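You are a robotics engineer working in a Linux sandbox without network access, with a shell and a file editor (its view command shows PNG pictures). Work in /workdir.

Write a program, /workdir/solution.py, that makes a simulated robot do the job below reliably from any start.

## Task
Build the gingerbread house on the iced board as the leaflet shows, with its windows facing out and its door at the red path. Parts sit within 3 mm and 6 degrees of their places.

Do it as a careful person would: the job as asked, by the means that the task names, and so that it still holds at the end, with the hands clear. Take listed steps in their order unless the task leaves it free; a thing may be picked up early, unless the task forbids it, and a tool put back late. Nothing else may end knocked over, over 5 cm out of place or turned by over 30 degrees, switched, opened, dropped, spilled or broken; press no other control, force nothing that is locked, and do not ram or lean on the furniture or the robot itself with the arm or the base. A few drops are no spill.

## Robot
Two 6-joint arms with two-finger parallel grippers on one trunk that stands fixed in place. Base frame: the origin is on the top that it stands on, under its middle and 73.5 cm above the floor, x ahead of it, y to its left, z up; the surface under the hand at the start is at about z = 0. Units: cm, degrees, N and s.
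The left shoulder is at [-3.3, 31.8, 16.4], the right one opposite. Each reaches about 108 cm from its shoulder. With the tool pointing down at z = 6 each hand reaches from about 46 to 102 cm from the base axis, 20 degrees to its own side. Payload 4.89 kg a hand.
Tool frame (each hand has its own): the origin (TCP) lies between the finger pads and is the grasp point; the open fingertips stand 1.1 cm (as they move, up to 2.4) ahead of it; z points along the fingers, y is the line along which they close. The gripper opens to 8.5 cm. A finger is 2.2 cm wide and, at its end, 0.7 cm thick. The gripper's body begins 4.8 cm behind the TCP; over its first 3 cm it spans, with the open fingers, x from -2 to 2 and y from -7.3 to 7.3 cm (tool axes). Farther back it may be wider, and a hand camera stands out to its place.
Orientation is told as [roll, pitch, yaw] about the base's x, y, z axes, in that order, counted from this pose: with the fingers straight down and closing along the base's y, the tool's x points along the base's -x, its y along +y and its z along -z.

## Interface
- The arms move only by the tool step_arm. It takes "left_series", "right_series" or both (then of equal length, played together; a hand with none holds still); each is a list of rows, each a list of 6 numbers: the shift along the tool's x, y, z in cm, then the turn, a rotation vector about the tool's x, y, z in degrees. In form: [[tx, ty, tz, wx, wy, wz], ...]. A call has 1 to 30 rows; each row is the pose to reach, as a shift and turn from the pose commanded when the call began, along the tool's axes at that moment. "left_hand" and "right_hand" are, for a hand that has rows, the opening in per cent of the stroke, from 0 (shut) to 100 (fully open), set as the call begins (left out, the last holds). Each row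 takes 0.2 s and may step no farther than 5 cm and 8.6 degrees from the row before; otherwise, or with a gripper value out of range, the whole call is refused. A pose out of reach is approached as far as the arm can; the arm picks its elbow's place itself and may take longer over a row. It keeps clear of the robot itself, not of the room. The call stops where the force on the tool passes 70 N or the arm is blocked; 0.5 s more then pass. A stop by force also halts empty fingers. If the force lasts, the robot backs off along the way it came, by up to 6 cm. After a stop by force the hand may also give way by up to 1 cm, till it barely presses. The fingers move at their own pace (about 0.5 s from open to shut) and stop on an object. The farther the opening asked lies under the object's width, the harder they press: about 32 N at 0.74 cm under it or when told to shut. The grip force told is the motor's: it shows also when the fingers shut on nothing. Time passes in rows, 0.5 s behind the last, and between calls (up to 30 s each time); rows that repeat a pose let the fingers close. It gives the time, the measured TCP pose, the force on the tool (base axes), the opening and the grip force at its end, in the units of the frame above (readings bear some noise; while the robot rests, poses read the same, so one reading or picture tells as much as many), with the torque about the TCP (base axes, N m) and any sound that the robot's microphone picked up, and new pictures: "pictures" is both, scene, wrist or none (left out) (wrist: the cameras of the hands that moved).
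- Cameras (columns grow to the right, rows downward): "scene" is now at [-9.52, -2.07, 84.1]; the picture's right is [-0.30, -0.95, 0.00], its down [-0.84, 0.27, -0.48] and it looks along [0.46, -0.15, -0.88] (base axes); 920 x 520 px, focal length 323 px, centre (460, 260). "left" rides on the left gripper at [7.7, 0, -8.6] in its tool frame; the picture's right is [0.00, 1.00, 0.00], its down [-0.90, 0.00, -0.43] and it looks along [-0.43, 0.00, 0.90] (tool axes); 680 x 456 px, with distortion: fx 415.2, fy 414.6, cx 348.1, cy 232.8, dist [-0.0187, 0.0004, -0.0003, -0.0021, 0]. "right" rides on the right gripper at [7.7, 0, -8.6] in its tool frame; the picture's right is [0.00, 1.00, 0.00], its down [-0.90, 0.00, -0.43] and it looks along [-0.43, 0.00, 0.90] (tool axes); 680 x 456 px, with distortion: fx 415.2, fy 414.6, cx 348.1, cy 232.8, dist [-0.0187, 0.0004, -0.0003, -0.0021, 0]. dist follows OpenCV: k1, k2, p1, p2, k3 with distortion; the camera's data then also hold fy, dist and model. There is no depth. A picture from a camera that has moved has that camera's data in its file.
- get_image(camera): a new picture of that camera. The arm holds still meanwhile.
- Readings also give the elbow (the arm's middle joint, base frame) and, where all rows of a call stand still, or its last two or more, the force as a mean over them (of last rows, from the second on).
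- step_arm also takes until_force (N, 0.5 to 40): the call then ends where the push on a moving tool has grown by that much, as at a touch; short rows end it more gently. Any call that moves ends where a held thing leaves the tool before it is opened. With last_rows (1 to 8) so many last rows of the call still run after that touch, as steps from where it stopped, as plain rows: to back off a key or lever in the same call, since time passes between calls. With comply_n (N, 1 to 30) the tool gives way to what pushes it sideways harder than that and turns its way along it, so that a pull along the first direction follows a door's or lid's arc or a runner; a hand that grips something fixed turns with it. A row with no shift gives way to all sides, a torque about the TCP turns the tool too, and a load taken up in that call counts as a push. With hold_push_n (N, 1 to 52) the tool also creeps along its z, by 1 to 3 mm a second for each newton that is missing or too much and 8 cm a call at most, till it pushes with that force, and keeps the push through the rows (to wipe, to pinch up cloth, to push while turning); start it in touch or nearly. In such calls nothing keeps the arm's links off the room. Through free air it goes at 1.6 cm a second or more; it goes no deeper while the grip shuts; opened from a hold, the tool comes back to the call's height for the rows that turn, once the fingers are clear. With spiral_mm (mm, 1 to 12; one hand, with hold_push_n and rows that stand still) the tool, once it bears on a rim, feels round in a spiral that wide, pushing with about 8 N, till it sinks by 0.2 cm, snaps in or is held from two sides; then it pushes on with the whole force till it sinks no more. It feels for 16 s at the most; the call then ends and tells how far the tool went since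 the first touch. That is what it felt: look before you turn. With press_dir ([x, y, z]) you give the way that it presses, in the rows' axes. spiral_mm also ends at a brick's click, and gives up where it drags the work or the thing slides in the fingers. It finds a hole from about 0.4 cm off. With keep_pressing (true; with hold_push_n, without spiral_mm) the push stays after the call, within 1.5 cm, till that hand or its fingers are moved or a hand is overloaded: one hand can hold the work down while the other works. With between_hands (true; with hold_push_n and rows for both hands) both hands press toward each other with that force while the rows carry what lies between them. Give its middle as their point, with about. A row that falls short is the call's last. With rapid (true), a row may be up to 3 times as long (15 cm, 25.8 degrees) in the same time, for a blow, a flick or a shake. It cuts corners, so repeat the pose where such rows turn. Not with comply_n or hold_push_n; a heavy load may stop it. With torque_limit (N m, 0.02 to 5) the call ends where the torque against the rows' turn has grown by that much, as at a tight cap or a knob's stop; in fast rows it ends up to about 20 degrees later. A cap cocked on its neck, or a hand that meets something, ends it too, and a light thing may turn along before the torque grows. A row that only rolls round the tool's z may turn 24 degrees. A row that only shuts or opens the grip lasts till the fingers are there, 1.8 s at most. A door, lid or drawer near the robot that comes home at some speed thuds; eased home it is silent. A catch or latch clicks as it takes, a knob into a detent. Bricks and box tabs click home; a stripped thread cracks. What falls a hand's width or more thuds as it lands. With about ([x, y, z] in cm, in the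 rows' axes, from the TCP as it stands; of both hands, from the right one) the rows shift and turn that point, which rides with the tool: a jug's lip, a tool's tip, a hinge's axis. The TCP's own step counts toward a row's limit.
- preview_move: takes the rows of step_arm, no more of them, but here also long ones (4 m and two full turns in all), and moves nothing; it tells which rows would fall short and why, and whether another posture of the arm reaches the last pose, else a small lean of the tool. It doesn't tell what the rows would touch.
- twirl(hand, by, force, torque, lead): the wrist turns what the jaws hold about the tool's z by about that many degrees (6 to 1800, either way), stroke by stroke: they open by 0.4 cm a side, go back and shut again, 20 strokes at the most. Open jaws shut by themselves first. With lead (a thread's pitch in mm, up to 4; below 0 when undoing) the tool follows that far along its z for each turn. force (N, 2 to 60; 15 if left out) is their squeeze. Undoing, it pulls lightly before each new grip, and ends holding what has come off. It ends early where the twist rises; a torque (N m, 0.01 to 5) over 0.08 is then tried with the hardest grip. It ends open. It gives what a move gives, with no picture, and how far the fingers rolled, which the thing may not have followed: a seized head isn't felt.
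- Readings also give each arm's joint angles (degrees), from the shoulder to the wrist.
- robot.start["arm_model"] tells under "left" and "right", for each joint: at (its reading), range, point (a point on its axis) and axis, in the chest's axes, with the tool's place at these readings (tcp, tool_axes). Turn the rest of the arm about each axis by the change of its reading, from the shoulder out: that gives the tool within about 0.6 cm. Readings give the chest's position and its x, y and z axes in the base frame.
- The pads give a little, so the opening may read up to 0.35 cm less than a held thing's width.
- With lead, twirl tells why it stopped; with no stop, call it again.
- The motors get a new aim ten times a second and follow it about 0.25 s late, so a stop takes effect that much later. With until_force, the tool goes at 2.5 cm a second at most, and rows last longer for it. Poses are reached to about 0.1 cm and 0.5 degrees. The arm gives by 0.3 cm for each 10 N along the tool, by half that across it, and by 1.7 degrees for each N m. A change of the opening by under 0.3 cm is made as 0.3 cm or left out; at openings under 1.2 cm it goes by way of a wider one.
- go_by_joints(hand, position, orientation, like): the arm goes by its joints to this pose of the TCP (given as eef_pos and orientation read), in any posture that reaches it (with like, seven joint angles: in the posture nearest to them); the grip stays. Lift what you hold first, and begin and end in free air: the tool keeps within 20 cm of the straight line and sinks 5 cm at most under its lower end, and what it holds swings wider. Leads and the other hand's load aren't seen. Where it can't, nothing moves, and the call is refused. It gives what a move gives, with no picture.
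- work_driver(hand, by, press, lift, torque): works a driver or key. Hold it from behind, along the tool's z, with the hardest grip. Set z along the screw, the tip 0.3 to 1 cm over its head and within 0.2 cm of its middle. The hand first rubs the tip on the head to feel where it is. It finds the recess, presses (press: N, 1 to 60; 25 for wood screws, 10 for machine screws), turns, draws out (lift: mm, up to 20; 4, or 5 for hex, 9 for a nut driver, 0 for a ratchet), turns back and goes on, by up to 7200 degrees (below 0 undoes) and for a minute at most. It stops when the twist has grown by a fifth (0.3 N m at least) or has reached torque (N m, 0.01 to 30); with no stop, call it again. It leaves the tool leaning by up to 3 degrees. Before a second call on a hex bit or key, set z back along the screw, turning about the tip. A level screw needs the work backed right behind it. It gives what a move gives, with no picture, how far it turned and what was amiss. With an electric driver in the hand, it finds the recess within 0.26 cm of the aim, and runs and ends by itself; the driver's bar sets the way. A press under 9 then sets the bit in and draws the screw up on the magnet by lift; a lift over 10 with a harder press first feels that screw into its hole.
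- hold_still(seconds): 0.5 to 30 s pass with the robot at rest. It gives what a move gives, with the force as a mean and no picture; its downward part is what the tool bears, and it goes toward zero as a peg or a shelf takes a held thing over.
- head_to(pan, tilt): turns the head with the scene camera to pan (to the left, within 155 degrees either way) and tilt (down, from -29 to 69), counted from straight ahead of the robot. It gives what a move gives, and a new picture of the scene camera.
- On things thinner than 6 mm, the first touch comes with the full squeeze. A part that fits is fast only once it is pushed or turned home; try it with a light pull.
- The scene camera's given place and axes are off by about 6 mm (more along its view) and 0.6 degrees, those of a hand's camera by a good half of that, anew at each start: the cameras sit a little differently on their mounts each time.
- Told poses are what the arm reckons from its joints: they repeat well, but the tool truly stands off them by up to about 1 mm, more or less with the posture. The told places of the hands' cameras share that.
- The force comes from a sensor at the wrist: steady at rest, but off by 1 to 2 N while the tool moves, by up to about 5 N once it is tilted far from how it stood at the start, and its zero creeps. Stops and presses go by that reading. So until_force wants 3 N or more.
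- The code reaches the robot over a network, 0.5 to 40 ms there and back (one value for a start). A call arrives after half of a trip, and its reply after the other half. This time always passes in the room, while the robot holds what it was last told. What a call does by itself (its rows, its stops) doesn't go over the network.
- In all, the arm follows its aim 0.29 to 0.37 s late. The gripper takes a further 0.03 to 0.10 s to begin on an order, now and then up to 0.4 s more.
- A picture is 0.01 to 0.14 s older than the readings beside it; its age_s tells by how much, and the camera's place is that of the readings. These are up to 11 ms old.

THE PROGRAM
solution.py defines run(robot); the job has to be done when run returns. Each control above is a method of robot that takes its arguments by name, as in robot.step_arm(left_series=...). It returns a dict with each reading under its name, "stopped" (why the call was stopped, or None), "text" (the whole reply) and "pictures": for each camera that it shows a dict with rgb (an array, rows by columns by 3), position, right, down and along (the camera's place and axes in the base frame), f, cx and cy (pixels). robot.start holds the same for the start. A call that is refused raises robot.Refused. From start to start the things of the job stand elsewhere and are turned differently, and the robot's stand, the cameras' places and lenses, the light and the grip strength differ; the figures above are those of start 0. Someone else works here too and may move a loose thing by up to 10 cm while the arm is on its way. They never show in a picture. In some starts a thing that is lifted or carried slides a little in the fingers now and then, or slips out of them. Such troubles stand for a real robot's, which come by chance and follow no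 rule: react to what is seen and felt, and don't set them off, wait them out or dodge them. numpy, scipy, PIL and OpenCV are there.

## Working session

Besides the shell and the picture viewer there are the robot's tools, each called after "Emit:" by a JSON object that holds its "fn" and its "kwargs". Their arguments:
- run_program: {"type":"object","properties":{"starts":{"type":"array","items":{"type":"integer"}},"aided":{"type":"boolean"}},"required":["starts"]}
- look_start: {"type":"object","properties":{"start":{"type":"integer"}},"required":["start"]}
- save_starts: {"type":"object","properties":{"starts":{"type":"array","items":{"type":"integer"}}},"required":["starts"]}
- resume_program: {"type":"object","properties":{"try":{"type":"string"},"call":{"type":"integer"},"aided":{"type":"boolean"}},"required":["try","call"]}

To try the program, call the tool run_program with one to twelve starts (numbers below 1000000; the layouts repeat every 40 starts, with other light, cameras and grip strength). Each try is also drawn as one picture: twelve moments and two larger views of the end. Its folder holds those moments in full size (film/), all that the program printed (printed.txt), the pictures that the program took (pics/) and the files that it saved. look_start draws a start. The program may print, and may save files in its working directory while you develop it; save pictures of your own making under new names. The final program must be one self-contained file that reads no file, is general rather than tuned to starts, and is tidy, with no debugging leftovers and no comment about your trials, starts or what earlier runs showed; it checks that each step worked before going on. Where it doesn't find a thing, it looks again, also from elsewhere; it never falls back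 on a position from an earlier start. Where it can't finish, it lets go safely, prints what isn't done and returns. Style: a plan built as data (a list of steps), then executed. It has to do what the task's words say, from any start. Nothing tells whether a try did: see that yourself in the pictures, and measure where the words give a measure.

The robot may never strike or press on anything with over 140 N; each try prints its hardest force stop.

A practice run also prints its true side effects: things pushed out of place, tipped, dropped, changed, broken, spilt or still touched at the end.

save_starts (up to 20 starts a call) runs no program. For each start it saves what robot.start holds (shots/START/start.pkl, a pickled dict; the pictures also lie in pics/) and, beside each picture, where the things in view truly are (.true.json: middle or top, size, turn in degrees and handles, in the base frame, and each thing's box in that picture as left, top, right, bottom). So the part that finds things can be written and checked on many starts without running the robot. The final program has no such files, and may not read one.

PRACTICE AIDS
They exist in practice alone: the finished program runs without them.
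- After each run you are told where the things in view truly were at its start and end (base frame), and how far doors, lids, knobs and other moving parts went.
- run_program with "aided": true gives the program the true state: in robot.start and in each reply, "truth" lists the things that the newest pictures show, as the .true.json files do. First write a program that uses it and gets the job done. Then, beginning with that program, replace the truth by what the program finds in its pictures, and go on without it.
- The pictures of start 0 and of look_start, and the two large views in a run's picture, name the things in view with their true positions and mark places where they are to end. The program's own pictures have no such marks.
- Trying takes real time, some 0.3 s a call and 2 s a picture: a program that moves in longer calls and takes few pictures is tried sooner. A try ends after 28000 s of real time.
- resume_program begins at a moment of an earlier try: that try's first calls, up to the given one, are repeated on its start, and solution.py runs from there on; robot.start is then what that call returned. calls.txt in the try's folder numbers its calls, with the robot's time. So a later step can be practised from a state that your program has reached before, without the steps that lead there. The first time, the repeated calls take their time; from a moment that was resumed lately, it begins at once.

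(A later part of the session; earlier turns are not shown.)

```bash
cd /workdir; wc -l src/*.py dev/tail.py; cat dev/mk.sh; cat dev/ed.py; cat src/a_geometry.py src/b_kit.py
```

```text
   139 src/a_geometry.py
   188 src/b_kit.py
   511 src/c_vision.py
   287 src/d_motion.py
   168 src/e_plan.py
   212 src/f_site.py
   284 src/g_scout.py
   509 src/h_builder.py
   110 dev/tail.py
  2408 total
#!/bin/sh
cd /workdir; cat src/*.py "$@" > solution.py && python -c "import solution" && wc -l solution.py
def sub(f,a,b):
    s=open(f).read(); assert s.count(a)==1,(f,a,s.count(a)); open(f,'w').write(s.replace(a,b))
def between(f,a,z,b):
    s=open(f).read(); assert s.count(a)==1,(f,a,s.count(a)); i=s.index(a); j=s.index(z,i+1); open(f,'w').write(s[:i]+b+s[j:])
A,K,V,M,P,S,G,H=('/workdir/src/%s.py'%n for n in 'a_geometry b_kit c_vision d_motion e_plan f_site g_scout h_builder'.split())
"""Builds the gingerbread house on the iced board. Units: cm, degrees, N, s."""
from collections import Counter
from contextlib import suppress
from copy import copy
from dataclasses import dataclass, field, replace
from functools import partial
from itertools import chain, groupby, product

import cv2
import numpy as np
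from scipy.ndimage import map_coordinates, uniform_filter1d
from scipy.spatial.transform import Rotation

# ------------------------------------------------------------------ geometry

X, Y, Z = np.eye(3)
DOWN = np.diag([-1.0, 1.0, -1.0])   # the tool's axes at orientation [0, 0, 0]


class Setback(Exception):
    """Something did not work out; the step may be tried again."""


def pose(place=(0, 0, 0), axes=np.eye(3)):
    frame = np.eye(4)
    frame[:3, :3], frame[:3, 3] = axes, place
    return frame


def shift(x=0.0, y=0.0, z=0.0):
    return pose((x, y, z))


def turn(axis, degrees=1.0):
    return pose(axes=cv2.Rodrigues(np.radians(degrees) * np.asarray(axis, float))[0])


def inverse(frame):
    return pose(-frame[:3, :3].T @ frame[:3, 3], frame[:3, :3].T)


def apply(frame, points):
    return np.asarray(points, float) @ frame[:3, :3].T + frame[:3, 3]


def from_row(row):
    """The pose that a shift and a rotation vector stand for."""
    return shift(*row[:3]) @ turn(row[3:6])


def to_row(frame):
    return np.r_[frame[:3, 3], Rotation.from_matrix(frame[:3, :3]).as_rotvec(degrees=True)]


def apart(first, second):
    """The distance and the angle between two poses."""
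    row = to_row(inverse(first) @ second)
    return np.linalg.norm(row[:3]), np.linalg.norm(row[3:])


def heading(frame):
    return np.degrees(np.arctan2(frame[1, 0], frame[0, 0]))


def unit(vectors):
    return vectors / np.maximum(np.linalg.norm(vectors, axis=-1, keepdims=True), 1e-12)


def rectangle(half_x, half_y, x=0.0, y=0.0):
    return np.array([[-1, -1], [1, -1], [1, 1], [-1, 1]]) * [half_x, half_y] + [x, y]


def ellipse(half_x, half_y, x=0.0, y=0.0, corners=16):
    angles = np.arange(corners) * 2 * np.pi / corners
    scale = 2 / (1 + np.cos(np.pi / corners))
    return np.c_[np.cos(angles), np.sin(angles)] * [half_x, half_y] * scale + [x, y]


def rounded(half_x, half_y, radius, steps=6):
    angles = np.radians([90 * (quarter + i / steps) for quarter in range(4) for i in range(steps + 1)])
    middles = np.repeat([[1, 1], [-1, 1], [-1, -1], [1, -1]], steps + 1, axis=0)
    return middles * [half_x - radius, half_y - radius] + radius * np.c_[np.cos(angles), np.sin(angles)]


def mirrored(half):
    """An outline from its half at x >= 0."""
    return np.array(list(half) + [(-x, y) for x, y in reversed(half) if x > 0])


class Prism:
    """An outline, with any holes, drawn out along the z axis of a frame."""

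    def __init__(self, colour, loops, low, high, frame=np.eye(4), sharp=True):
        self.colour, self.low, self.high, self.frame, self.sharp = colour, low, high, frame, sharp
        self.first = np.vstack(loops)
        self.side = np.vstack([np.roll(loop, -1, axis=0) - loop for loop in loops])
        least, most = np.r_[self.first.min(0), low], np.r_[self.first.max(0), high]
        self.middle, self.radius = (least + most) / 2, np.linalg.norm(most - least) / 2

    def hit(self, eye, rays):
        """How far each ray goes till it meets the solid."""
        caps = (np.array([[self.low], [self.high]]) - eye[2]) / (rays[:, 2] + 1e-12)
        near, far = np.maximum(caps.min(0), 0), caps.max(0)
        across = np.c_[rays[:, 1] + 1e-9, -rays[:, 0]]
        offset, slant = self.first - eye[:2], across @ -self.side.T + 1e-15
        share = across @ offset.T / slant
        reach = (offset[:, 0] * self.side[:, 1] - offset[:, 1] * self.side[:, 0]) / slant
        crossing = (share >= 0) & (share < 1) & (reach > near[:, None])
        way = np.where(crossing.sum(1) % 2, near, np.where(crossing, reach, np.inf).min(1))
        return np.where(way <= far, way, np.inf)

    def edges(self, eye, spacing):
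        """Points on the solid's edges, and the edges' directions there."""
        flat = np.c_[self.side, np.zeros(len(self.side))]
        foot, head = (np.c_[self.first, np.full(len(flat), z)] for z in (self.low, self.high))
        starts, spans = np.vstack([foot, head, foot]), np.vstack([flat, flat, head - foot])
        counts = np.ceil(np.linalg.norm(spans, axis=1) / spacing).astype(int)
        shares = np.concatenate([(np.arange(count) + 0.5) / count for count in counts])
        spans = np.repeat(spans, counts, axis=0)
        return np.repeat(starts, counts, axis=0) + shares[:, None] * spans, unit(spans)


class Ball:
    def __init__(self, colour, radius, place=(0, 0, 0), sharp=True):
        self.colour, self.radius, self.sharp = colour, radius, sharp
        self.frame, self.middle = pose(place), np.zeros(3)

    def hit(self, eye, rays):
        nearest = -rays @ eye
        room = self.radius ** 2 - eye @ eye + nearest ** 2
        return np.where(room > 0, nearest - np.sqrt(np.abs(room)), np.inf)

    def edges(self, eye, spacing):
        """Points on the ball's rim as the eye sees it, and the rim's directions there."""
        toward, lean = unit(eye), self.radius / np.linalg.norm(eye)
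        side = unit(np.cross(toward, [0.3, 0.5, 0.8]))
        angles = np.arange(0, 2 * np.pi, spacing / self.radius)[:, None]
        outward = np.cos(angles) * side + np.sin(angles) * np.cross(toward, side)
        return self.radius * (outward * np.sqrt(1 - lean ** 2) + toward * lean), np.cross(toward, outward)


# ------------------------------------------------------------------- the kit

# Each colour's brightness, redness and blueness: logarithms, counted from the table's.
COLOURS = {
    "table": (-0.15, 0, 0), "white": (0.2, 0.15, -0.135), "dark": (-0.95, 0.07, -0.05),
    "brown": (-0.7, 0.55, -0.51), "wood": (-0.2, 0.31, -0.36), "pink": (-0.25, 0.52, 0.04),
    "red": (-1.15, 0.85, -0.08), "green": (-0.45, -0.38, -0.66), "orange": (-0.15, 0.65, -1.0),
    "yellow": (-0.35, 0.38, -0.95),
}
COLOUR = {name: index for index, name in enumerate(COLOURS)}

UPRIGHT = turn(X, 90)               # stands an outline on its foot, its face toward -y
SLOPE = 40.0                        # of the roof
APEX = 5.0 + 5.4 * np.tan(np.radians(SLOPE))
FLOOR = 1.4                         # height of the grooves' floor
TAB = 4.08                          # from a gable's apex to the middle of its tabs
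KNOB = -0.31                        # from a roof's middle to its holes and knob, toward the eave
STICK = 4.3                         # from the lollipop's middle to its tip


@dataclass(eq=False)
class Shape:
    """What a thing looks like, and the room that it takes."""
    solids: list
    key: str                        # the colours to seek it by
    spot: tuple                     # the middle of those colours
    area: tuple                     # the least and most of them that a view from above shows
    blocks: list                    # (low corner, high corner, frame) of boxes that hold it
    period: float = 360             # it looks the same after this turn about z


def block(half_x, half_y, low, high, x=0.0, y=0.0, frame=np.eye(4)):
    return np.array([x - half_x, y - half_y, low]), np.array([x + half_x, y + half_y, high]), frame


def plate(colour, loops, half=0.3, sharp=True):
    return Prism(colour, loops, -half, half, UPRIGHT, sharp)


def icing(colour, outline, height=0.04):
    """A picture on the face of an upright plate."""
    return Prism(colour, [outline], 0.3, 0.3 + height, UPRIGHT, sharp=False)


def window(half, x, z):
    return [icing("white", rectangle(half, half, x, z), 0.06),
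            icing("yellow", rectangle(half - 0.17, half - 0.17, x, z), 0.07)]


def ribbon(points, half):
    points = np.asarray(points, float)
    along = unit(np.gradient(points, axis=0))
    return np.vstack([points + along[:, ::-1] * [half, -half], (points - along[:, ::-1] * [half, -half])[::-1]])


def slope_frame(side):
    """On a gable's slope at its tab: x down the slope, z out of it."""
    return turn(Z, 90 - 90 * side) @ shift(z=APEX) @ turn(Y, SLOPE) @ shift(x=TAB)


def wall_shape():
    outline = mirrored([(5.8, 0), (5.8, 6), (4.5, 6), (4.35, 5.7), (4.35, 2.77), (3.65, 2.77),
                        (3.65, 5.7), (3.5, 6)])
    solids = [plate("brown", [outline]), icing("white", rectangle(3.25, 0.15, 0, 1.3), 0.1),
              *window(0.97, -1.7, 3.25), *window(0.97, 1.7, 3.25)]
    return Shape(solids, "brown", (0, 0, 3), (5, 150), [block(5.8, 0.3, 0, 6)])


def gable_shape(height, front):
    tab = apply(slope_frame(1), [(0.6, 0, 0), (0.6, 0, 0.75), (0.37, 0, 1), (-0.37, 0, 1),
                                 (-0.6, 0, 0.75), (-0.6, 0, 0)])[:, ::2]
    outline = mirrored([(3.1, 0), (3.25, 0.35), (3.25, 2.8), (3.95, 2.8), (3.95, 0.35), (4.1, 0), (5.4, 0),
                        (5.4, 5), *map(tuple, tab), (0.3, APEX - 0.25), (0.3, height - 0.2), (0.15, height)])
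    trim = icing("white", ribbon([(-4.1, 5), (0, 8.5), (4.1, 5)], 0.2), 0.1)
    blocks = [block(5.4, 0.3, 0, 5), block(0.3, 0.3, 5, height)]
    for side in (1, -1):
        blocks += [block(3.5, 0.3, -4, 0, -0.55, frame=slope_frame(side)),
                   block(0.6, 0.3, 0, 1, frame=slope_frame(side))]
    return Shape([plate("brown", [outline]), trim, *front], "brown", (0, 0, 4), (5, 200), blocks)


def roof_shape():
    holes = [rectangle(0.68, 0.41, KNOB, y) for y in (-4, 4)]
    along = np.linspace(-5.45, 5.45, 25)
    wave = 0.7 * np.abs(np.sin(along * np.pi / 1.817))
    solids = [Prism("brown", [rectangle(3.4, 5.78), *holes], 0, 0.6),
              Prism("green", [ellipse(0.78, 0.78, KNOB, corners=10)], 0.6, 1.6, sharp=False),
              Ball("green", 0.74, (KNOB, 0, 1.5), sharp=False)]
    solids += [Prism("white", [ribbon(np.c_[x + wave, along], 0.09)], 0.6, 0.74, sharp=False)
               for x in (-2.66, 0.94, 2.34)]
    blocks = [block(3.4, 5.8, 0, 0.6), block(0.8, 0.8, 0.6, 2.2, KNOB)]
    return Shape(solids, "green", (KNOB, 0, 1.5), (0.8, 9), blocks)


def wafer_shape():
    solids = [Prism("pink", [rectangle(1.1, 5.6), rectangle(0.4, 0.4, 0, 4), rectangle(0.4, 0.4, 0, -4)], 0, 1.5)]
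    solids += [Ball("white", 0.22, (0, 0.8 * i, 1.5), sharp=False) for i in range(-3, 4)]
    return Shape(solids, "pink", (0, 0, 1), (6, 70), [block(1.1, 5.6, 0, 1.5)], 180)


def chimney_shape():
    solids = [Prism("red", [rectangle(1, 1)], 0, 2.6), Prism("white", [rounded(1.06, 1.06, 0.2, 2)], 2.6, 2.95)]
    return Shape(solids, "red pink", (0, 0, 1.2), (0.4, 16), [block(1, 1, 0, 3)], 90)


def tree_shape():
    crown = [(2.1, 1.35), (1.05, 3.15), (1.65, 3.15), (0.62, 4.8), (1.2, 4.8), (0, 6.6)]
    solids = [plate("brown", [mirrored([(0.8, 0), (0.8, 1.35), *crown])], 0.31)]
    solids += [Prism("green", [mirrored(crown)], face - 0.001, face + 0.001, UPRIGHT, sharp=False) for face in (-0.31, 0.31)]
    blocks = [block(2.1, 0.3, 1.35, 3.5), block(1.3, 0.3, 0, 6.6)]
    return Shape(solids, "green", (0, 0, 3.3), (1, 25), blocks, 180)


def lollipop_shape():
    solids = [Ball("orange", 1.15), Prism("white", [ellipse(1.15, 1.15)], -0.15, 0.19),
              Prism("white", [ellipse(0.22, 0.22, corners=10)], -STICK, -1)]
    return Shape(solids, "orange", (0, 0, 0), (0.8, 12), [block(0.9, 0.9, -1, 1), block(0.25, 0.25, -STICK, -1)])


def board_shape():
    half = 0.4
    quarter = [(3.6 - half, 4 + half), (3.6 - half, 5.875), (3.6 + half, 5.875), (3.6 + half, 4 + half),
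               (5.53, 4 + half), (5.53, 4 - half), (3.6 + half, 4 - half)]
    grooves = mirrored(quarter + [(x, -y) for x, y in reversed(quarter)])
    loops = [rounded(11.8, 8.3, 2), grooves, rectangle(3.6 - half, 4 - half), rectangle(0.885, half, -9, -4.5),
             rectangle(0.885, half, 9, 3), ellipse(0.29, 0.29, 8.5, -5.8, 8)]
    solids = [Prism("dark", [rectangle(12.5, 9)], 0, FLOOR, sharp=False), Prism("white", loops, 2.02, 2.08),
              Prism(None, loops, FLOOR, 2.02, sharp=False)]       # the icing's sides may be light or in shade
    solids += [Prism("red", [ellipse(0.81, 0.455, x, y)], 2.08, 2.14)
               for x, y in ((0, -5.2), (-0.3, -6.4), (0.2, -7.6))]
    return Shape(solids, "white", (0, 0, 2), (100, np.inf), [block(12.5, 9, 0, 2.1)])


def leaflet_shape():
    lean = shift(y=-9.65) @ turn(X, -27)
    solids = [Prism("white", [rectangle(21, 0.15, 0, 0.15)], 0, 29.7, lean)]
    blocks = [block(21, 0.3, 0, 29.7, y=0.3, frame=lean), block(21, 9.65, 0, 0.4),
              block(21, 5, 0, 18, y=4.65), block(21, 7, 0, 9, y=2.65)]
    return Shape(solids, "white", tuple(apply(lean, (0, 0, 4))), (150, np.inf), blocks)


def rack_shape(outline, holes, key, spot, area):
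    solids = [Prism("wood", [outline, *holes], 0.4, 1.6), Prism("wood", [outline], 0, 0.4)]
    return Shape(solids, key, spot, area, [block(*outline.max(0), 0, 1.6)])


def loaded(holder, contents):
    """The shape of a rack or the board with parts, given as (shape, pose), on it."""
    whole = replace(holder, solids=list(holder.solids), blocks=list(holder.blocks))
    for shape, place in contents:
        whole.blocks += [(low, high, place @ frame) for low, high, frame in shape.blocks]
        for solid in shape.solids:
            whole.solids.append(copy(solid))
            whole.solids[-1].frame = place @ solid.frame
    return whole


WALL, ROOF, WAFER, CHIMNEY = wall_shape(), roof_shape(), wafer_shape(), chimney_shape()
TREE, LOLLIPOP, BOARD, LEAFLET = tree_shape(), lollipop_shape(), board_shape(), leaflet_shape()
SMALL = TREE, LOLLIPOP              # the fingers hide most of these
ARCH = mirrored([(1, 0), (1, 0.68), (0.85, 0.85), (0.5, 0.97), (0, 1)])
DOOR_GABLE = gable_shape(11.0, [icing("white", ARCH * [1.42, 3.9] + [0, 0.85], 0.06),
                                icing("red", ARCH * [1.22, 3.72] + [0, 0.85], 0.07),
                                icing("white", ellipse(0.6, 0.6, 0, 6.3, 8), 0.06)])
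WINDOW_GABLE = gable_shape(12.3, window(1.5, 0, 4.15))
PLATE_RACK = rack_shape(rounded(6.6, 10.5, 0.5, 2), [rectangle(6, 0.4, 0, y) for y in (-9, -3, 3, 9)],
                        "brown wood", (0, 0, 2), (15, np.inf))
TREE_RACK = rack_shape(rounded(8.9, 1.5, 0.5, 2), [rectangle(0.9, 0.37, x) for x in (0, -6.8)],
                       "green", (0, 0, 3.7), (1, 25))


def finger_solids(width):
    """The fingers as the hand's camera sees them, drawn a little large."""
    tip, pad = fingertip(width) + 0.25, width / 2
    outline = np.array([(pad - 0.05, tip), (pad + 1, tip), (pad + 1.7, tip - 0.6), (pad + 1.7, tip - 4),
                        (pad + 3.8, tip - 4.2), (8, -8), (pad - 0.05, -8)])
    knuckle = np.array([(pad + 0.1, tip - 4), (pad + 3.8, tip - 4.2), (8, -8), (0, -8), (0, -5),
                        (min(pad, 1.5), -5)])
    sideways = pose(axes=np.c_[Y, Z, X])
    return [Prism(None, [loop * [side, 1]], -half, half, sideways)
            for side in (1, -1) for loop, half in ((outline, 1.3), (knuckle, 2.0))]


def fingertip(width):
    """How far the fingertips stand ahead of the TCP at this opening."""
    return np.interp(width, [0, 2.1, 4.2, 6.4, 8.5], [2.45, 2.45, 2.25, 1.85, 1.15])
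```

```bash
cd /workdir; cat src/e_plan.py src/f_site.py
```

```text
# ------------------------------------------------------------------ the plan

PINCH = 1.35                        # how far ahead of the TCP the pads take a part
TILTS = (0, 15, -15, 30, -30, 45, -45)


@dataclass(eq=False)
class Grip:
    """How hard the fingers take a part. These parts are brittle: the openings keep the squeeze light."""
    width: float                    # of the part, between the fingers
    squeezes: tuple                 # how far under that the fingers are sent, the gentlest first
    hold: float = 3.0               # the grip force that is enough
    flat: bool = True               # the pads square the part up
    blind: bool = False             # the hand's own camera cannot tell how the part sits between them

    @property
    def opening(self):
        return min(self.width + 2, STROKE)

    @property
    def play(self):
        """In which of the tool's three shifts and three turns the part can sit askew between the pads."""
        return np.array([1, 0, 1, not self.flat, 1, not self.flat], float)


@dataclass(eq=False)
class Grasp:
    grip: Grip
    place: np.ndarray               # the tool's pose in the part's frame
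    cost: float


@dataclass(eq=False)
class Kind:
    """How one kind of part is held."""
    name: str
    shape: Shape
    grasps: list                    # those with which it can be set in
    rescues: list                   # further ones, for when it has fallen
    rest: np.ndarray = None         # how it lies on the table, if it comes loose


@dataclass(eq=False)
class Step:
    name: str
    kind: Kind
    seats: list                     # poses on the board, any of which will do
    depth: float                    # how far it slides in, along its own z
    layer: int                      # later layers lock it in


def from_above(grip, pinches, yaws, tilts, floor=-9.0, frame=np.eye(4)):
    """Grasps with the fingertips above the floor; early pinches and the first tilt cost least."""
    grasps = []
    for (rank, pinch), yaw, tilt in product(enumerate(pinches), yaws, tilts):
        lowest = 1.1 * (np.cos(np.radians(tilt)) + abs(np.sin(np.radians(tilt))))
        place = frame @ shift(*pinch[:2], max(pinch[2], floor + lowest)) @ turn(Z, yaw) @ pose(axes=DOWN)
        grasps.append(Grasp(grip, place @ turn(Y, tilt) @ shift(z=-PINCH), 0.4 * rank + abs(tilt - tilts[0]) / 15))
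    return grasps


def by_faces(shape):
    """Grasps of a plate by its faces, from all round its rim."""
    solid, grasps = shape.solids[0], []
    for angle, aside in product(range(0, 360, 30), (0, -3.3, 3.3)):
        outside = pose(solid.middle) @ turn(Z, angle) @ turn(X, 90) @ shift(aside, 0, -20)
        rays = [solid.hit(apply(outside, (x, 0, 0)), outside[None, :3, 2])[0] for x in (-0.6, 0, 0.6)]
        if np.ptp(np.minimum(rays, 99)) < 1.5 and max(rays) < 99:
            grasps += [Grasp(FACES, solid.frame @ outside @ shift(z=max(rays) + 0.6 - PINCH) @ turn(Z, yaw), 1)
                       for yaw in (0, 180)]
    return grasps


def by_edges(width, middles):
    """Grasps of a plate by two edges, from either face. Each middle has z across the plate and y between the edges."""
    grip = Grip(width, (0.3, 0.42, 0.52), 3.6)
    return [Grasp(grip, middle @ turn(X, face) @ turn(Z, yaw) @ turn(Y, tilt)
                  @ shift(z=depth - fingertip(width) - 1.1 * abs(np.sin(np.radians(tilt)))),
                  2 - 2 * depth + abs(tilt) / 4 + 0.45 * np.square(middle[:2, 3]).sum())
            for middle, face, yaw, tilt, depth
            in product(middles, (0, 180), (0, 180), (0, 8, -8, 16, -16), (0.05, 0.2, 0.9))]


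def plate_kind(name, shape, pinches, edges):
    return Kind(name, shape, from_above(FACES, pinches, (0, 180), TILTS), edges + by_faces(shape))


def across(height):
    """On an upright plate's middle line, with y from side to side."""
    return shift(z=height) @ UPRIGHT @ turn(Z, 90)


def turns(place, step):
    return [place @ turn(Z, yaw) for yaw in range(0, 360, step)]


FACES = Grip(0.6, (0.14, 0.18, 0.23), blind=True)
KNOBS = Grip(1.64, (0.32, 0.4, 0.48), 4, flat=False)
WAFER_SIDES = Grip(2.2, (0.08, 0.1, 0.12, 0.14, 0.16, 0.18, 0.21), 1.2)
CHIMNEY_SIDES = Grip(2.0, (0.14, 0.18, 0.22, 0.26), 2)
CANDY = Grip(2.2, (0.45, 0.7), 7, flat=False, blind=True)
STICK_SIDES = Grip(0.44, (0.14, 0.2))
LYING = shift(z=1.1) @ turn(X, 95)
ON_ITS_SIDE = [shift(z=0.75) @ turn(Y, angle) for angle in (90, -90)]
BY_TABS = by_edges(1.2, [slope_frame(side) @ pose(1.25 * Z, np.c_[Z, X, Y]) for side in (1, -1)])

WALLS = plate_kind("wall", WALL, [(0, 0, 4.9), (0, 0, 5.5), (2, 0, 4.9), (-2, 0, 4.9)],
                   by_edges(6.0, [shift(x, 0, 3) @ UPRIGHT for x in (-4.8, -2.3, 0, 2.3, 4.8)]))
BACKS = plate_kind("window gable", WINDOW_GABLE, [(0, 0, 7.2), (0, 0, 7.9)], by_edges(0.6, [across(10.7)]) + BY_TABS)
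FRONTS = plate_kind("door gable", DOOR_GABLE, [(0, 0, 6.8), (0, 0, 7.6), (0, 0, 8.4)],
                    by_edges(0.6, [across(10.5)]) + BY_TABS)
TREES = plate_kind("tree", TREE, [(0, 0, 4.6), (0, 0, 3.8)],
                   by_edges(1.6, [across(0.05)]) + by_edges(4.2, [across(1.6)]) + by_edges(3.35, [across(3.15)]))
ROOFS = Kind("roof", ROOF,
             [replace(grasp, cost=grasp.cost + abs(grasp.place[1, 1]))
              for grasp in from_above(KNOBS, [(KNOB, 0, 1.85)], range(0, 360, 15), TILTS[:5], 0.75)],
             by_edges(6.8, [shift(0, y, 0.3) @ turn(Z, 90) for y in (-4.7, -2.4, 2.4, 4.7)]) + by_faces(ROOF), shift())
WAFERS = Kind("wafer", WAFER,
              from_above(WAFER_SIDES, [(0, y, 1.35) for y in (0, 1.5, -1.5, 3, -3)], (90, -90), TILTS + (60, -60), 0.25),
              from_above(WAFER_SIDES, [(0, y, 1.35) for y in (4.8, -4.8)], (90, -90), (45, -45, 60, -60, 72, -72), 0.25)
              + from_above(WAFER_SIDES, [(0, y, 1.35) for y in (0, 3, -3)], (90, -90), TILTS, 0.25, shift(z=1.5) @ turn(Y, 180))
              + [grasp for grip in [replace(WAFER_SIDES, width=1.5)] for frame in ON_ITS_SIDE
                 for grasp in from_above(grip, [(0, y, 0.3) for y in (4, -4)], (90, -90), TILTS, frame=frame)], shift())
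CHIMNEYS = Kind("chimney", CHIMNEY, from_above(CHIMNEY_SIDES, [(0, 0, 1.95)], range(0, 360, 90), TILTS),
                from_above(CHIMNEY_SIDES, [(0, 0, 1.3)], range(0, 360, 90), (90, -90, 60, -60, 120, -120, 150, -150, 180)),
                shift())
ACROSS_STICK = (-90, 90, -120, -60, 60, 120)
LOLLIPOPS = Kind("lollipop", LOLLIPOP,
                 from_above(CANDY, [(0, 0, 1.7)], ACROSS_STICK[:1], (50, 60, 40, 30), frame=inverse(LYING))
                 + from_above(CANDY, [(0, 0, 1.7)], ACROSS_STICK, TILTS[:5], frame=inverse(LYING)),
                 from_above(CANDY, [(0, 0, 1.7)], ACROSS_STICK, TILTS + (60, -60, 72, -72), frame=inverse(LYING))
                 + from_above(STICK_SIDES, [(0, y, z) for z in (0.65, 0.92) for y in (3.0, 3.5, 4.0)], (90, -90),
                              TILTS[:5], frame=turn(X, -90)), LYING)

GROUND = shift(z=FLOOR)
PLAN = [
    Step("left wall", WALLS, [GROUND @ shift(x=-3.6) @ turn(Z, -90)], 0.7, 0),
    Step("right wall", WALLS, [GROUND @ shift(x=3.6) @ turn(Z, 90)], 0.7, 0),
    Step("window gable", BACKS, [GROUND @ shift(y=4) @ turn(Z, 180)], 6.0, 1),
    Step("door gable", FRONTS, [GROUND @ shift(y=-4)], 6.0, 1),
    Step("left roof", ROOFS, [GROUND @ slope_frame(-1) @ shift(x=-KNOB)], 1.0, 2),
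    Step("right roof", ROOFS, [GROUND @ slope_frame(1) @ shift(x=-KNOB)], 1.0, 2),
    Step("ridge wafer", WAFERS, turns(GROUND @ shift(z=9.55), 180), 2.75, 3),
    Step("chimney", CHIMNEYS, [GROUND @ shift(0, 4, 11.05)], 1.25, 4),
    Step("left tree", TREES, turns(GROUND @ shift(-9, -4.5), 180), 0.7, 4),
    Step("right tree", TREES, turns(GROUND @ shift(9, 3), 180), 0.7, 4),
    Step("lollipop", LOLLIPOPS, turns(GROUND @ shift(8.5, -5.8, STICK), 15), 0.7, 4),
]

# What the racks hold, and where.
SLOTS = {
    PLATE_RACK: [(kind, shift(0, y, 0.4)) for kind, y in zip((WALLS, WALLS, FRONTS, BACKS), (-9, -3, 3, 9))],
    TREE_RACK: [(TREES, shift(x, 0, 0.4)) for x in (0, -6.8)],
}
SLOT_DEPTH = 1.2
TOLERANCE = (0.24, 4.5)             # how far off a part may look, and still count as in its place

# Where the arms do not go before the bench has been seen.
UNSEEN_ROOM = [((-200, 52.5, 0), (200, 99, 200)), ((62, -200, 0), (99, 200, 200)),
               ((10, -200, 0), (62, 200, 15)), ((34, -200, 0), (62, 200, 28))]

# The bench as counted from the plate rack: the room's walls, the other set and its leaflet, and the kit's area.
KEEP_OUT = [((-200, -150, 0), (-86, 60, 200)), ((-200, 37, 0), (200, 60, 200)),
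            ((-86, -22, 0), (-15, 37, 14.5)), ((-86, 13, 0), (-20, 37, 28))]
UNSEEN_LEAFLET = ((-20, 8, 0), (70, 37, 28))
KIT_AREA = ((-12, -42), (62, 34))


# ------------------------------------------------------------------ the site

@dataclass(eq=False)
class Thing:
    """A thing on the site, or a place for one."""
    shape: Shape
    place: np.ndarray               # its pose, counted from its holder's if it has one
    holder: object = None           # a rack, the board or an arm
    kind: Kind = None
    depth: float = 0.0              # how far it sticks in its holder
    askew: bool = False             # it may lie or lean in any way
    pictures: list = field(default_factory=list)        # that show it where it is
    lost: bool = False              # it is somewhere near its pose
    faint: bool = False             # it is there, though pictures from close by hardly show it
    step: Step = None               # the step that it has fulfilled
    grasp: Grasp = None             # by which it is held

    @property
    def pose(self):
        return self.place if self.holder is None else self.holder.pose @ self.place

    @property
    def middle(self):
        return apply(self.pose, corners(self.shape)).mean(0)

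    @property
    def way_out(self):
        return self.pose[:3, 2] if self.depth else Z

    def around(self, reach):
        return Region(pose(self.middle), (-reach, -reach), (reach, reach))

    def at(self, place, holder=None, depth=0.0):
        """A place for this thing."""
        return Thing(self.shape, place, holder, self.kind, depth)

    def go(self, spot):
        self.place, self.holder, self.depth = spot.place, spot.holder, spot.depth
        self.askew, self.pictures, self.lost, self.faint = spot.askew, [], False, False

    def mislay(self):
        self.go(self.at(self.pose))
        self.lost, self.step = True, None

    def put(self, place):
        self.place = place if self.holder is None else inverse(self.holder.pose) @ place

    def offset(self, place):
        """How far its middle lies from where this pose would have it, and by what angle it is turned."""
        angle = apart(self.pose, place)[1]
        if self.shape is LOLLIPOP:
            angle = np.degrees(np.arccos(min(self.pose[:3, 2] @ place[:3, 2], 1)))
        return np.array([np.linalg.norm(apply(place @ inverse(self.pose), self.middle) - self.middle), angle])


def levelled(place):
    """The lollipop looks alike all round its stick: the same pose, with its x axis level."""
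    level = unit(np.cross(Z, place[:3, 2]))
    return pose(place[:3, 3], np.c_[level, np.cross(place[:3, 2], level), place[:3, 2]])


class Site:
    """What is known of the things on the table."""

    def __init__(self):
        self.things, self.bench = [], None

    def all(self, shape):
        return [thing for thing in self.things if thing.shape is shape]

    def on(self, holder):
        return [thing for thing in self.things if thing.holder is holder]

    def whole(self, thing):
        return loaded(thing.shape, [(part.shape, part.place) for part in self.on(thing)])

    def scene(self, but=None):
        return [(thing.shape.solids, thing.pose) for thing in self.things
                if not thing.lost and (but is None or but not in (thing, thing.holder))]

    def blocks(self, but=None):
        """The room that the other things take, with a reserve round those whose place is less sure."""
        blocks = []
        for thing in self.things:
            if thing is not but:
                loose = thing.holder is None and thing.kind is not None
                reserve, measure = (0.6, 2.0) if thing.shape is LEAFLET else (2 if thing.lost else 0.2 * loose, 1.0)
                blocks += [(low - reserve, high + reserve, thing.pose @ frame, measure)
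                           for low, high, frame in thing.shape.blocks]
        return blocks

    def keep_out(self):
        if self.bench is None:
            return [(np.array(low), np.array(high), np.eye(4), 1.0) for low, high in UNSEEN_ROOM]
        boxes = KEEP_OUT if self.all(LEAFLET) else KEEP_OUT + [UNSEEN_LEAFLET]
        return [(np.array(low), np.array(high), self.bench, 1.0) for low, high in boxes]

    def area(self):
        return Region(self.bench, *KIT_AREA)

    def rests(self, shape):
        """The poses, at the origin, in which a thing may stand or lie on the table."""
        if shape is LEAFLET:
            return [turn(Z, heading(self.bench) + yaw) for yaw in (0, -15, 15)]
        rest = next((step.kind.rest for step in PLAN if step.kind.shape is shape), np.eye(4))
        return [turn(Z, yaw) @ rest for yaw in np.arange(0, shape.period, 20)]

    def missing(self):
        """The shapes still to be found, the large ones first."""
        wanted = [PLATE_RACK, BOARD, LEAFLET, TREE_RACK]
        wanted += [step.kind.shape for step in PLAN if step.kind.rest is not None]
        for thing in self.things:
            if thing.shape in wanted:
                wanted.remove(thing.shape)
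        return wanted

    def spot(self, picture, shape, region):
        """The likeliest thing of this shape that is not yet known, and how well the picture bears it out."""
        whole = loaded(shape, [(kind.shape, slot) for kind, slot in SLOTS.get(shape, [])])
        place, mark = identify(picture, whole, self.rests(shape), region, self.scene())
        kind = next((step.kind for step in PLAN if step.kind.shape is shape), None)
        return Thing(shape, place, kind=kind, pictures=[picture]), mark

    def add(self, thing):
        self.things += [thing] + [Thing(kind.shape, slot, thing, kind, SLOT_DEPTH)
                                  for kind, slot in SLOTS.get(thing.shape, [])]

    def exposed(self):
        """The parts that are set and that no other locks in."""
        done = [thing for thing in self.things if thing.step is not None]
        return [part for part in done if part.step.layer == max(other.step.layer for other in done)]

    def seats(self, step):
        return [Thing(step.kind.shape, seat, self.all(BOARD)[0], step.kind, step.depth) for seat in step.seats]

    def next_seats(self, part):
        return [seat for step in self.undone()[:1] if step.kind is part.kind for seat in self.seats(step)]

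    def undone(self):
        return [step for step in PLAN if all(thing.step is not step for thing in self.things)]

    def slots(self, part):
        """The free places in the racks for this part."""
        return [part.at(slot, rack, SLOT_DEPTH) for rack in self.things for kind, slot in SLOTS.get(rack.shape, [])
                if kind is part.kind
                and all(apart(slot, other.place)[0] > 1 for other in self.on(rack) if other is not part)]

    def measure(self, pictures, thing, doubt, slacks, start=None, pivot=None):
        """The thing's pose as the pictures show it near where it should be, and the share of its borders found."""
        start, best = thing.pose if start is None else start, (None, -1)
        for slack in slacks:
            place, fit = fit_pose(self.whole(thing), pictures, start, doubt, slack, self.scene(thing), pivot)
            best = (place, fit.share) if fit.share > best[1] + 0.05 else best
            if best[1] > 0.65:
                break
        return best

    def seen(self, picture, holder):
        """Where the picture shows the board or rack, which is known to be about in its place."""
        place, share = self.measure([picture], holder, (0.15, 0.15, 0.12, 0.15, 0.15, 0.3), (0.3,))
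        return place if share > 0.42 else holder.pose

    def aligned(self, picture, holder):
        """The picture, with its camera's place set right by where it shows the board or rack."""
        aligned = copy(picture)
        aligned.camera = holder.pose @ inverse(self.seen(picture, holder)) @ picture.camera
        return aligned

    def sits(self, pictures, part):
        """Whether the pictures show the part where it was left."""
        foot = pose(apply(part.pose, corners(part.shape)[:, 2].min() * Z))
        if part.shape is LOLLIPOP:
            place, share = trace(part.shape, pictures, part.pose, foot, (0, 0, 0.35, 14, 14, 0), self.scene(part))
        else:
            place, share = self.measure(pictures, part, (0.12, 0.12, 0.3, 4, 4, 2), (0.4, 1.0), pivot=foot)
            each = [self.measure([picture], part, np.repeat([0.03, 0.3], 3), (0.1,), place)[1] for picture in pictures]
            share = min(share, sorted(each)[-2:][0] + 0.1)
        return len(pictures) > 1 and share > 0.55 and (part.offset(place) < TOLERANCE).all()

    def refind(self, picture, thing):
        """Follows a thing that stands or lies on the table to where the picture shows it; tells whether it does."""
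        rest = np.eye(4) if thing.kind is None else thing.kind.rest
        level = shift(*thing.pose[:2, 3]) @ turn(Z, heading(thing.pose @ inverse(rest))) @ rest
        tilt = 5 if thing.shape is LOLLIPOP else 0.2
        place, share = self.measure([picture], thing, (0.4, 0.4, 0.06, tilt, tilt, 3), (0.25, 0.6, 1.4), level)
        if share < 0.45:
            place, mark = identify(picture, self.whole(thing), self.rests(thing.shape), thing.around(13), self.scene(thing))
            if mark < 0.38:
                return thing.faint and share > 0.12
        thing.place = levelled(self.stick([picture], thing, place)[0]) if thing.shape is LOLLIPOP else place
        return True

    def stick(self, pictures, lollipop, place):
        """Sets the lollipop's pose right by the edges of its stick, which hardly shows by its colour."""
        return trace(LOLLIPOP, pictures, place, place, (0.11, 0.11, 0.11, 18, 18, 0), self.scene(lollipop))

    def seek(self, pictures, part):
        """The likeliest pose of a part that may lie in any way, and from 0 to 1 how well the pictures bear it out."""
        scene = self.scene(part)
        spots = self.slots(part) + [self.seats(step)[0] for step in self.undone() if step.kind is part.kind]
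        hints = [part.pose] + [spot.pose for spot in spots if part.offset(spot.pose)[0] < 9]
        found = [vouch(pictures, part.shape, place, scene) for place in hints]
        if max(mark for _, mark in found) < 0.6:
            solid = [(low, high, thing.pose @ frame) for thing in self.things for low, high, frame in thing.shape.blocks
                     if thing is not part and not thing.lost]
            views = [Surprise(picture, scene, self.area()) for picture in pictures]
            found += [vouch(pictures, part.shape, place, scene)
                      for place in guesses(views, part.shape, Clearance(part.middle, solid))]
        place, mark = max(found, key=lambda pair: pair[1])
        return self.stick(pictures, part, place)[0] if part.shape is LOLLIPOP else place, mark
```

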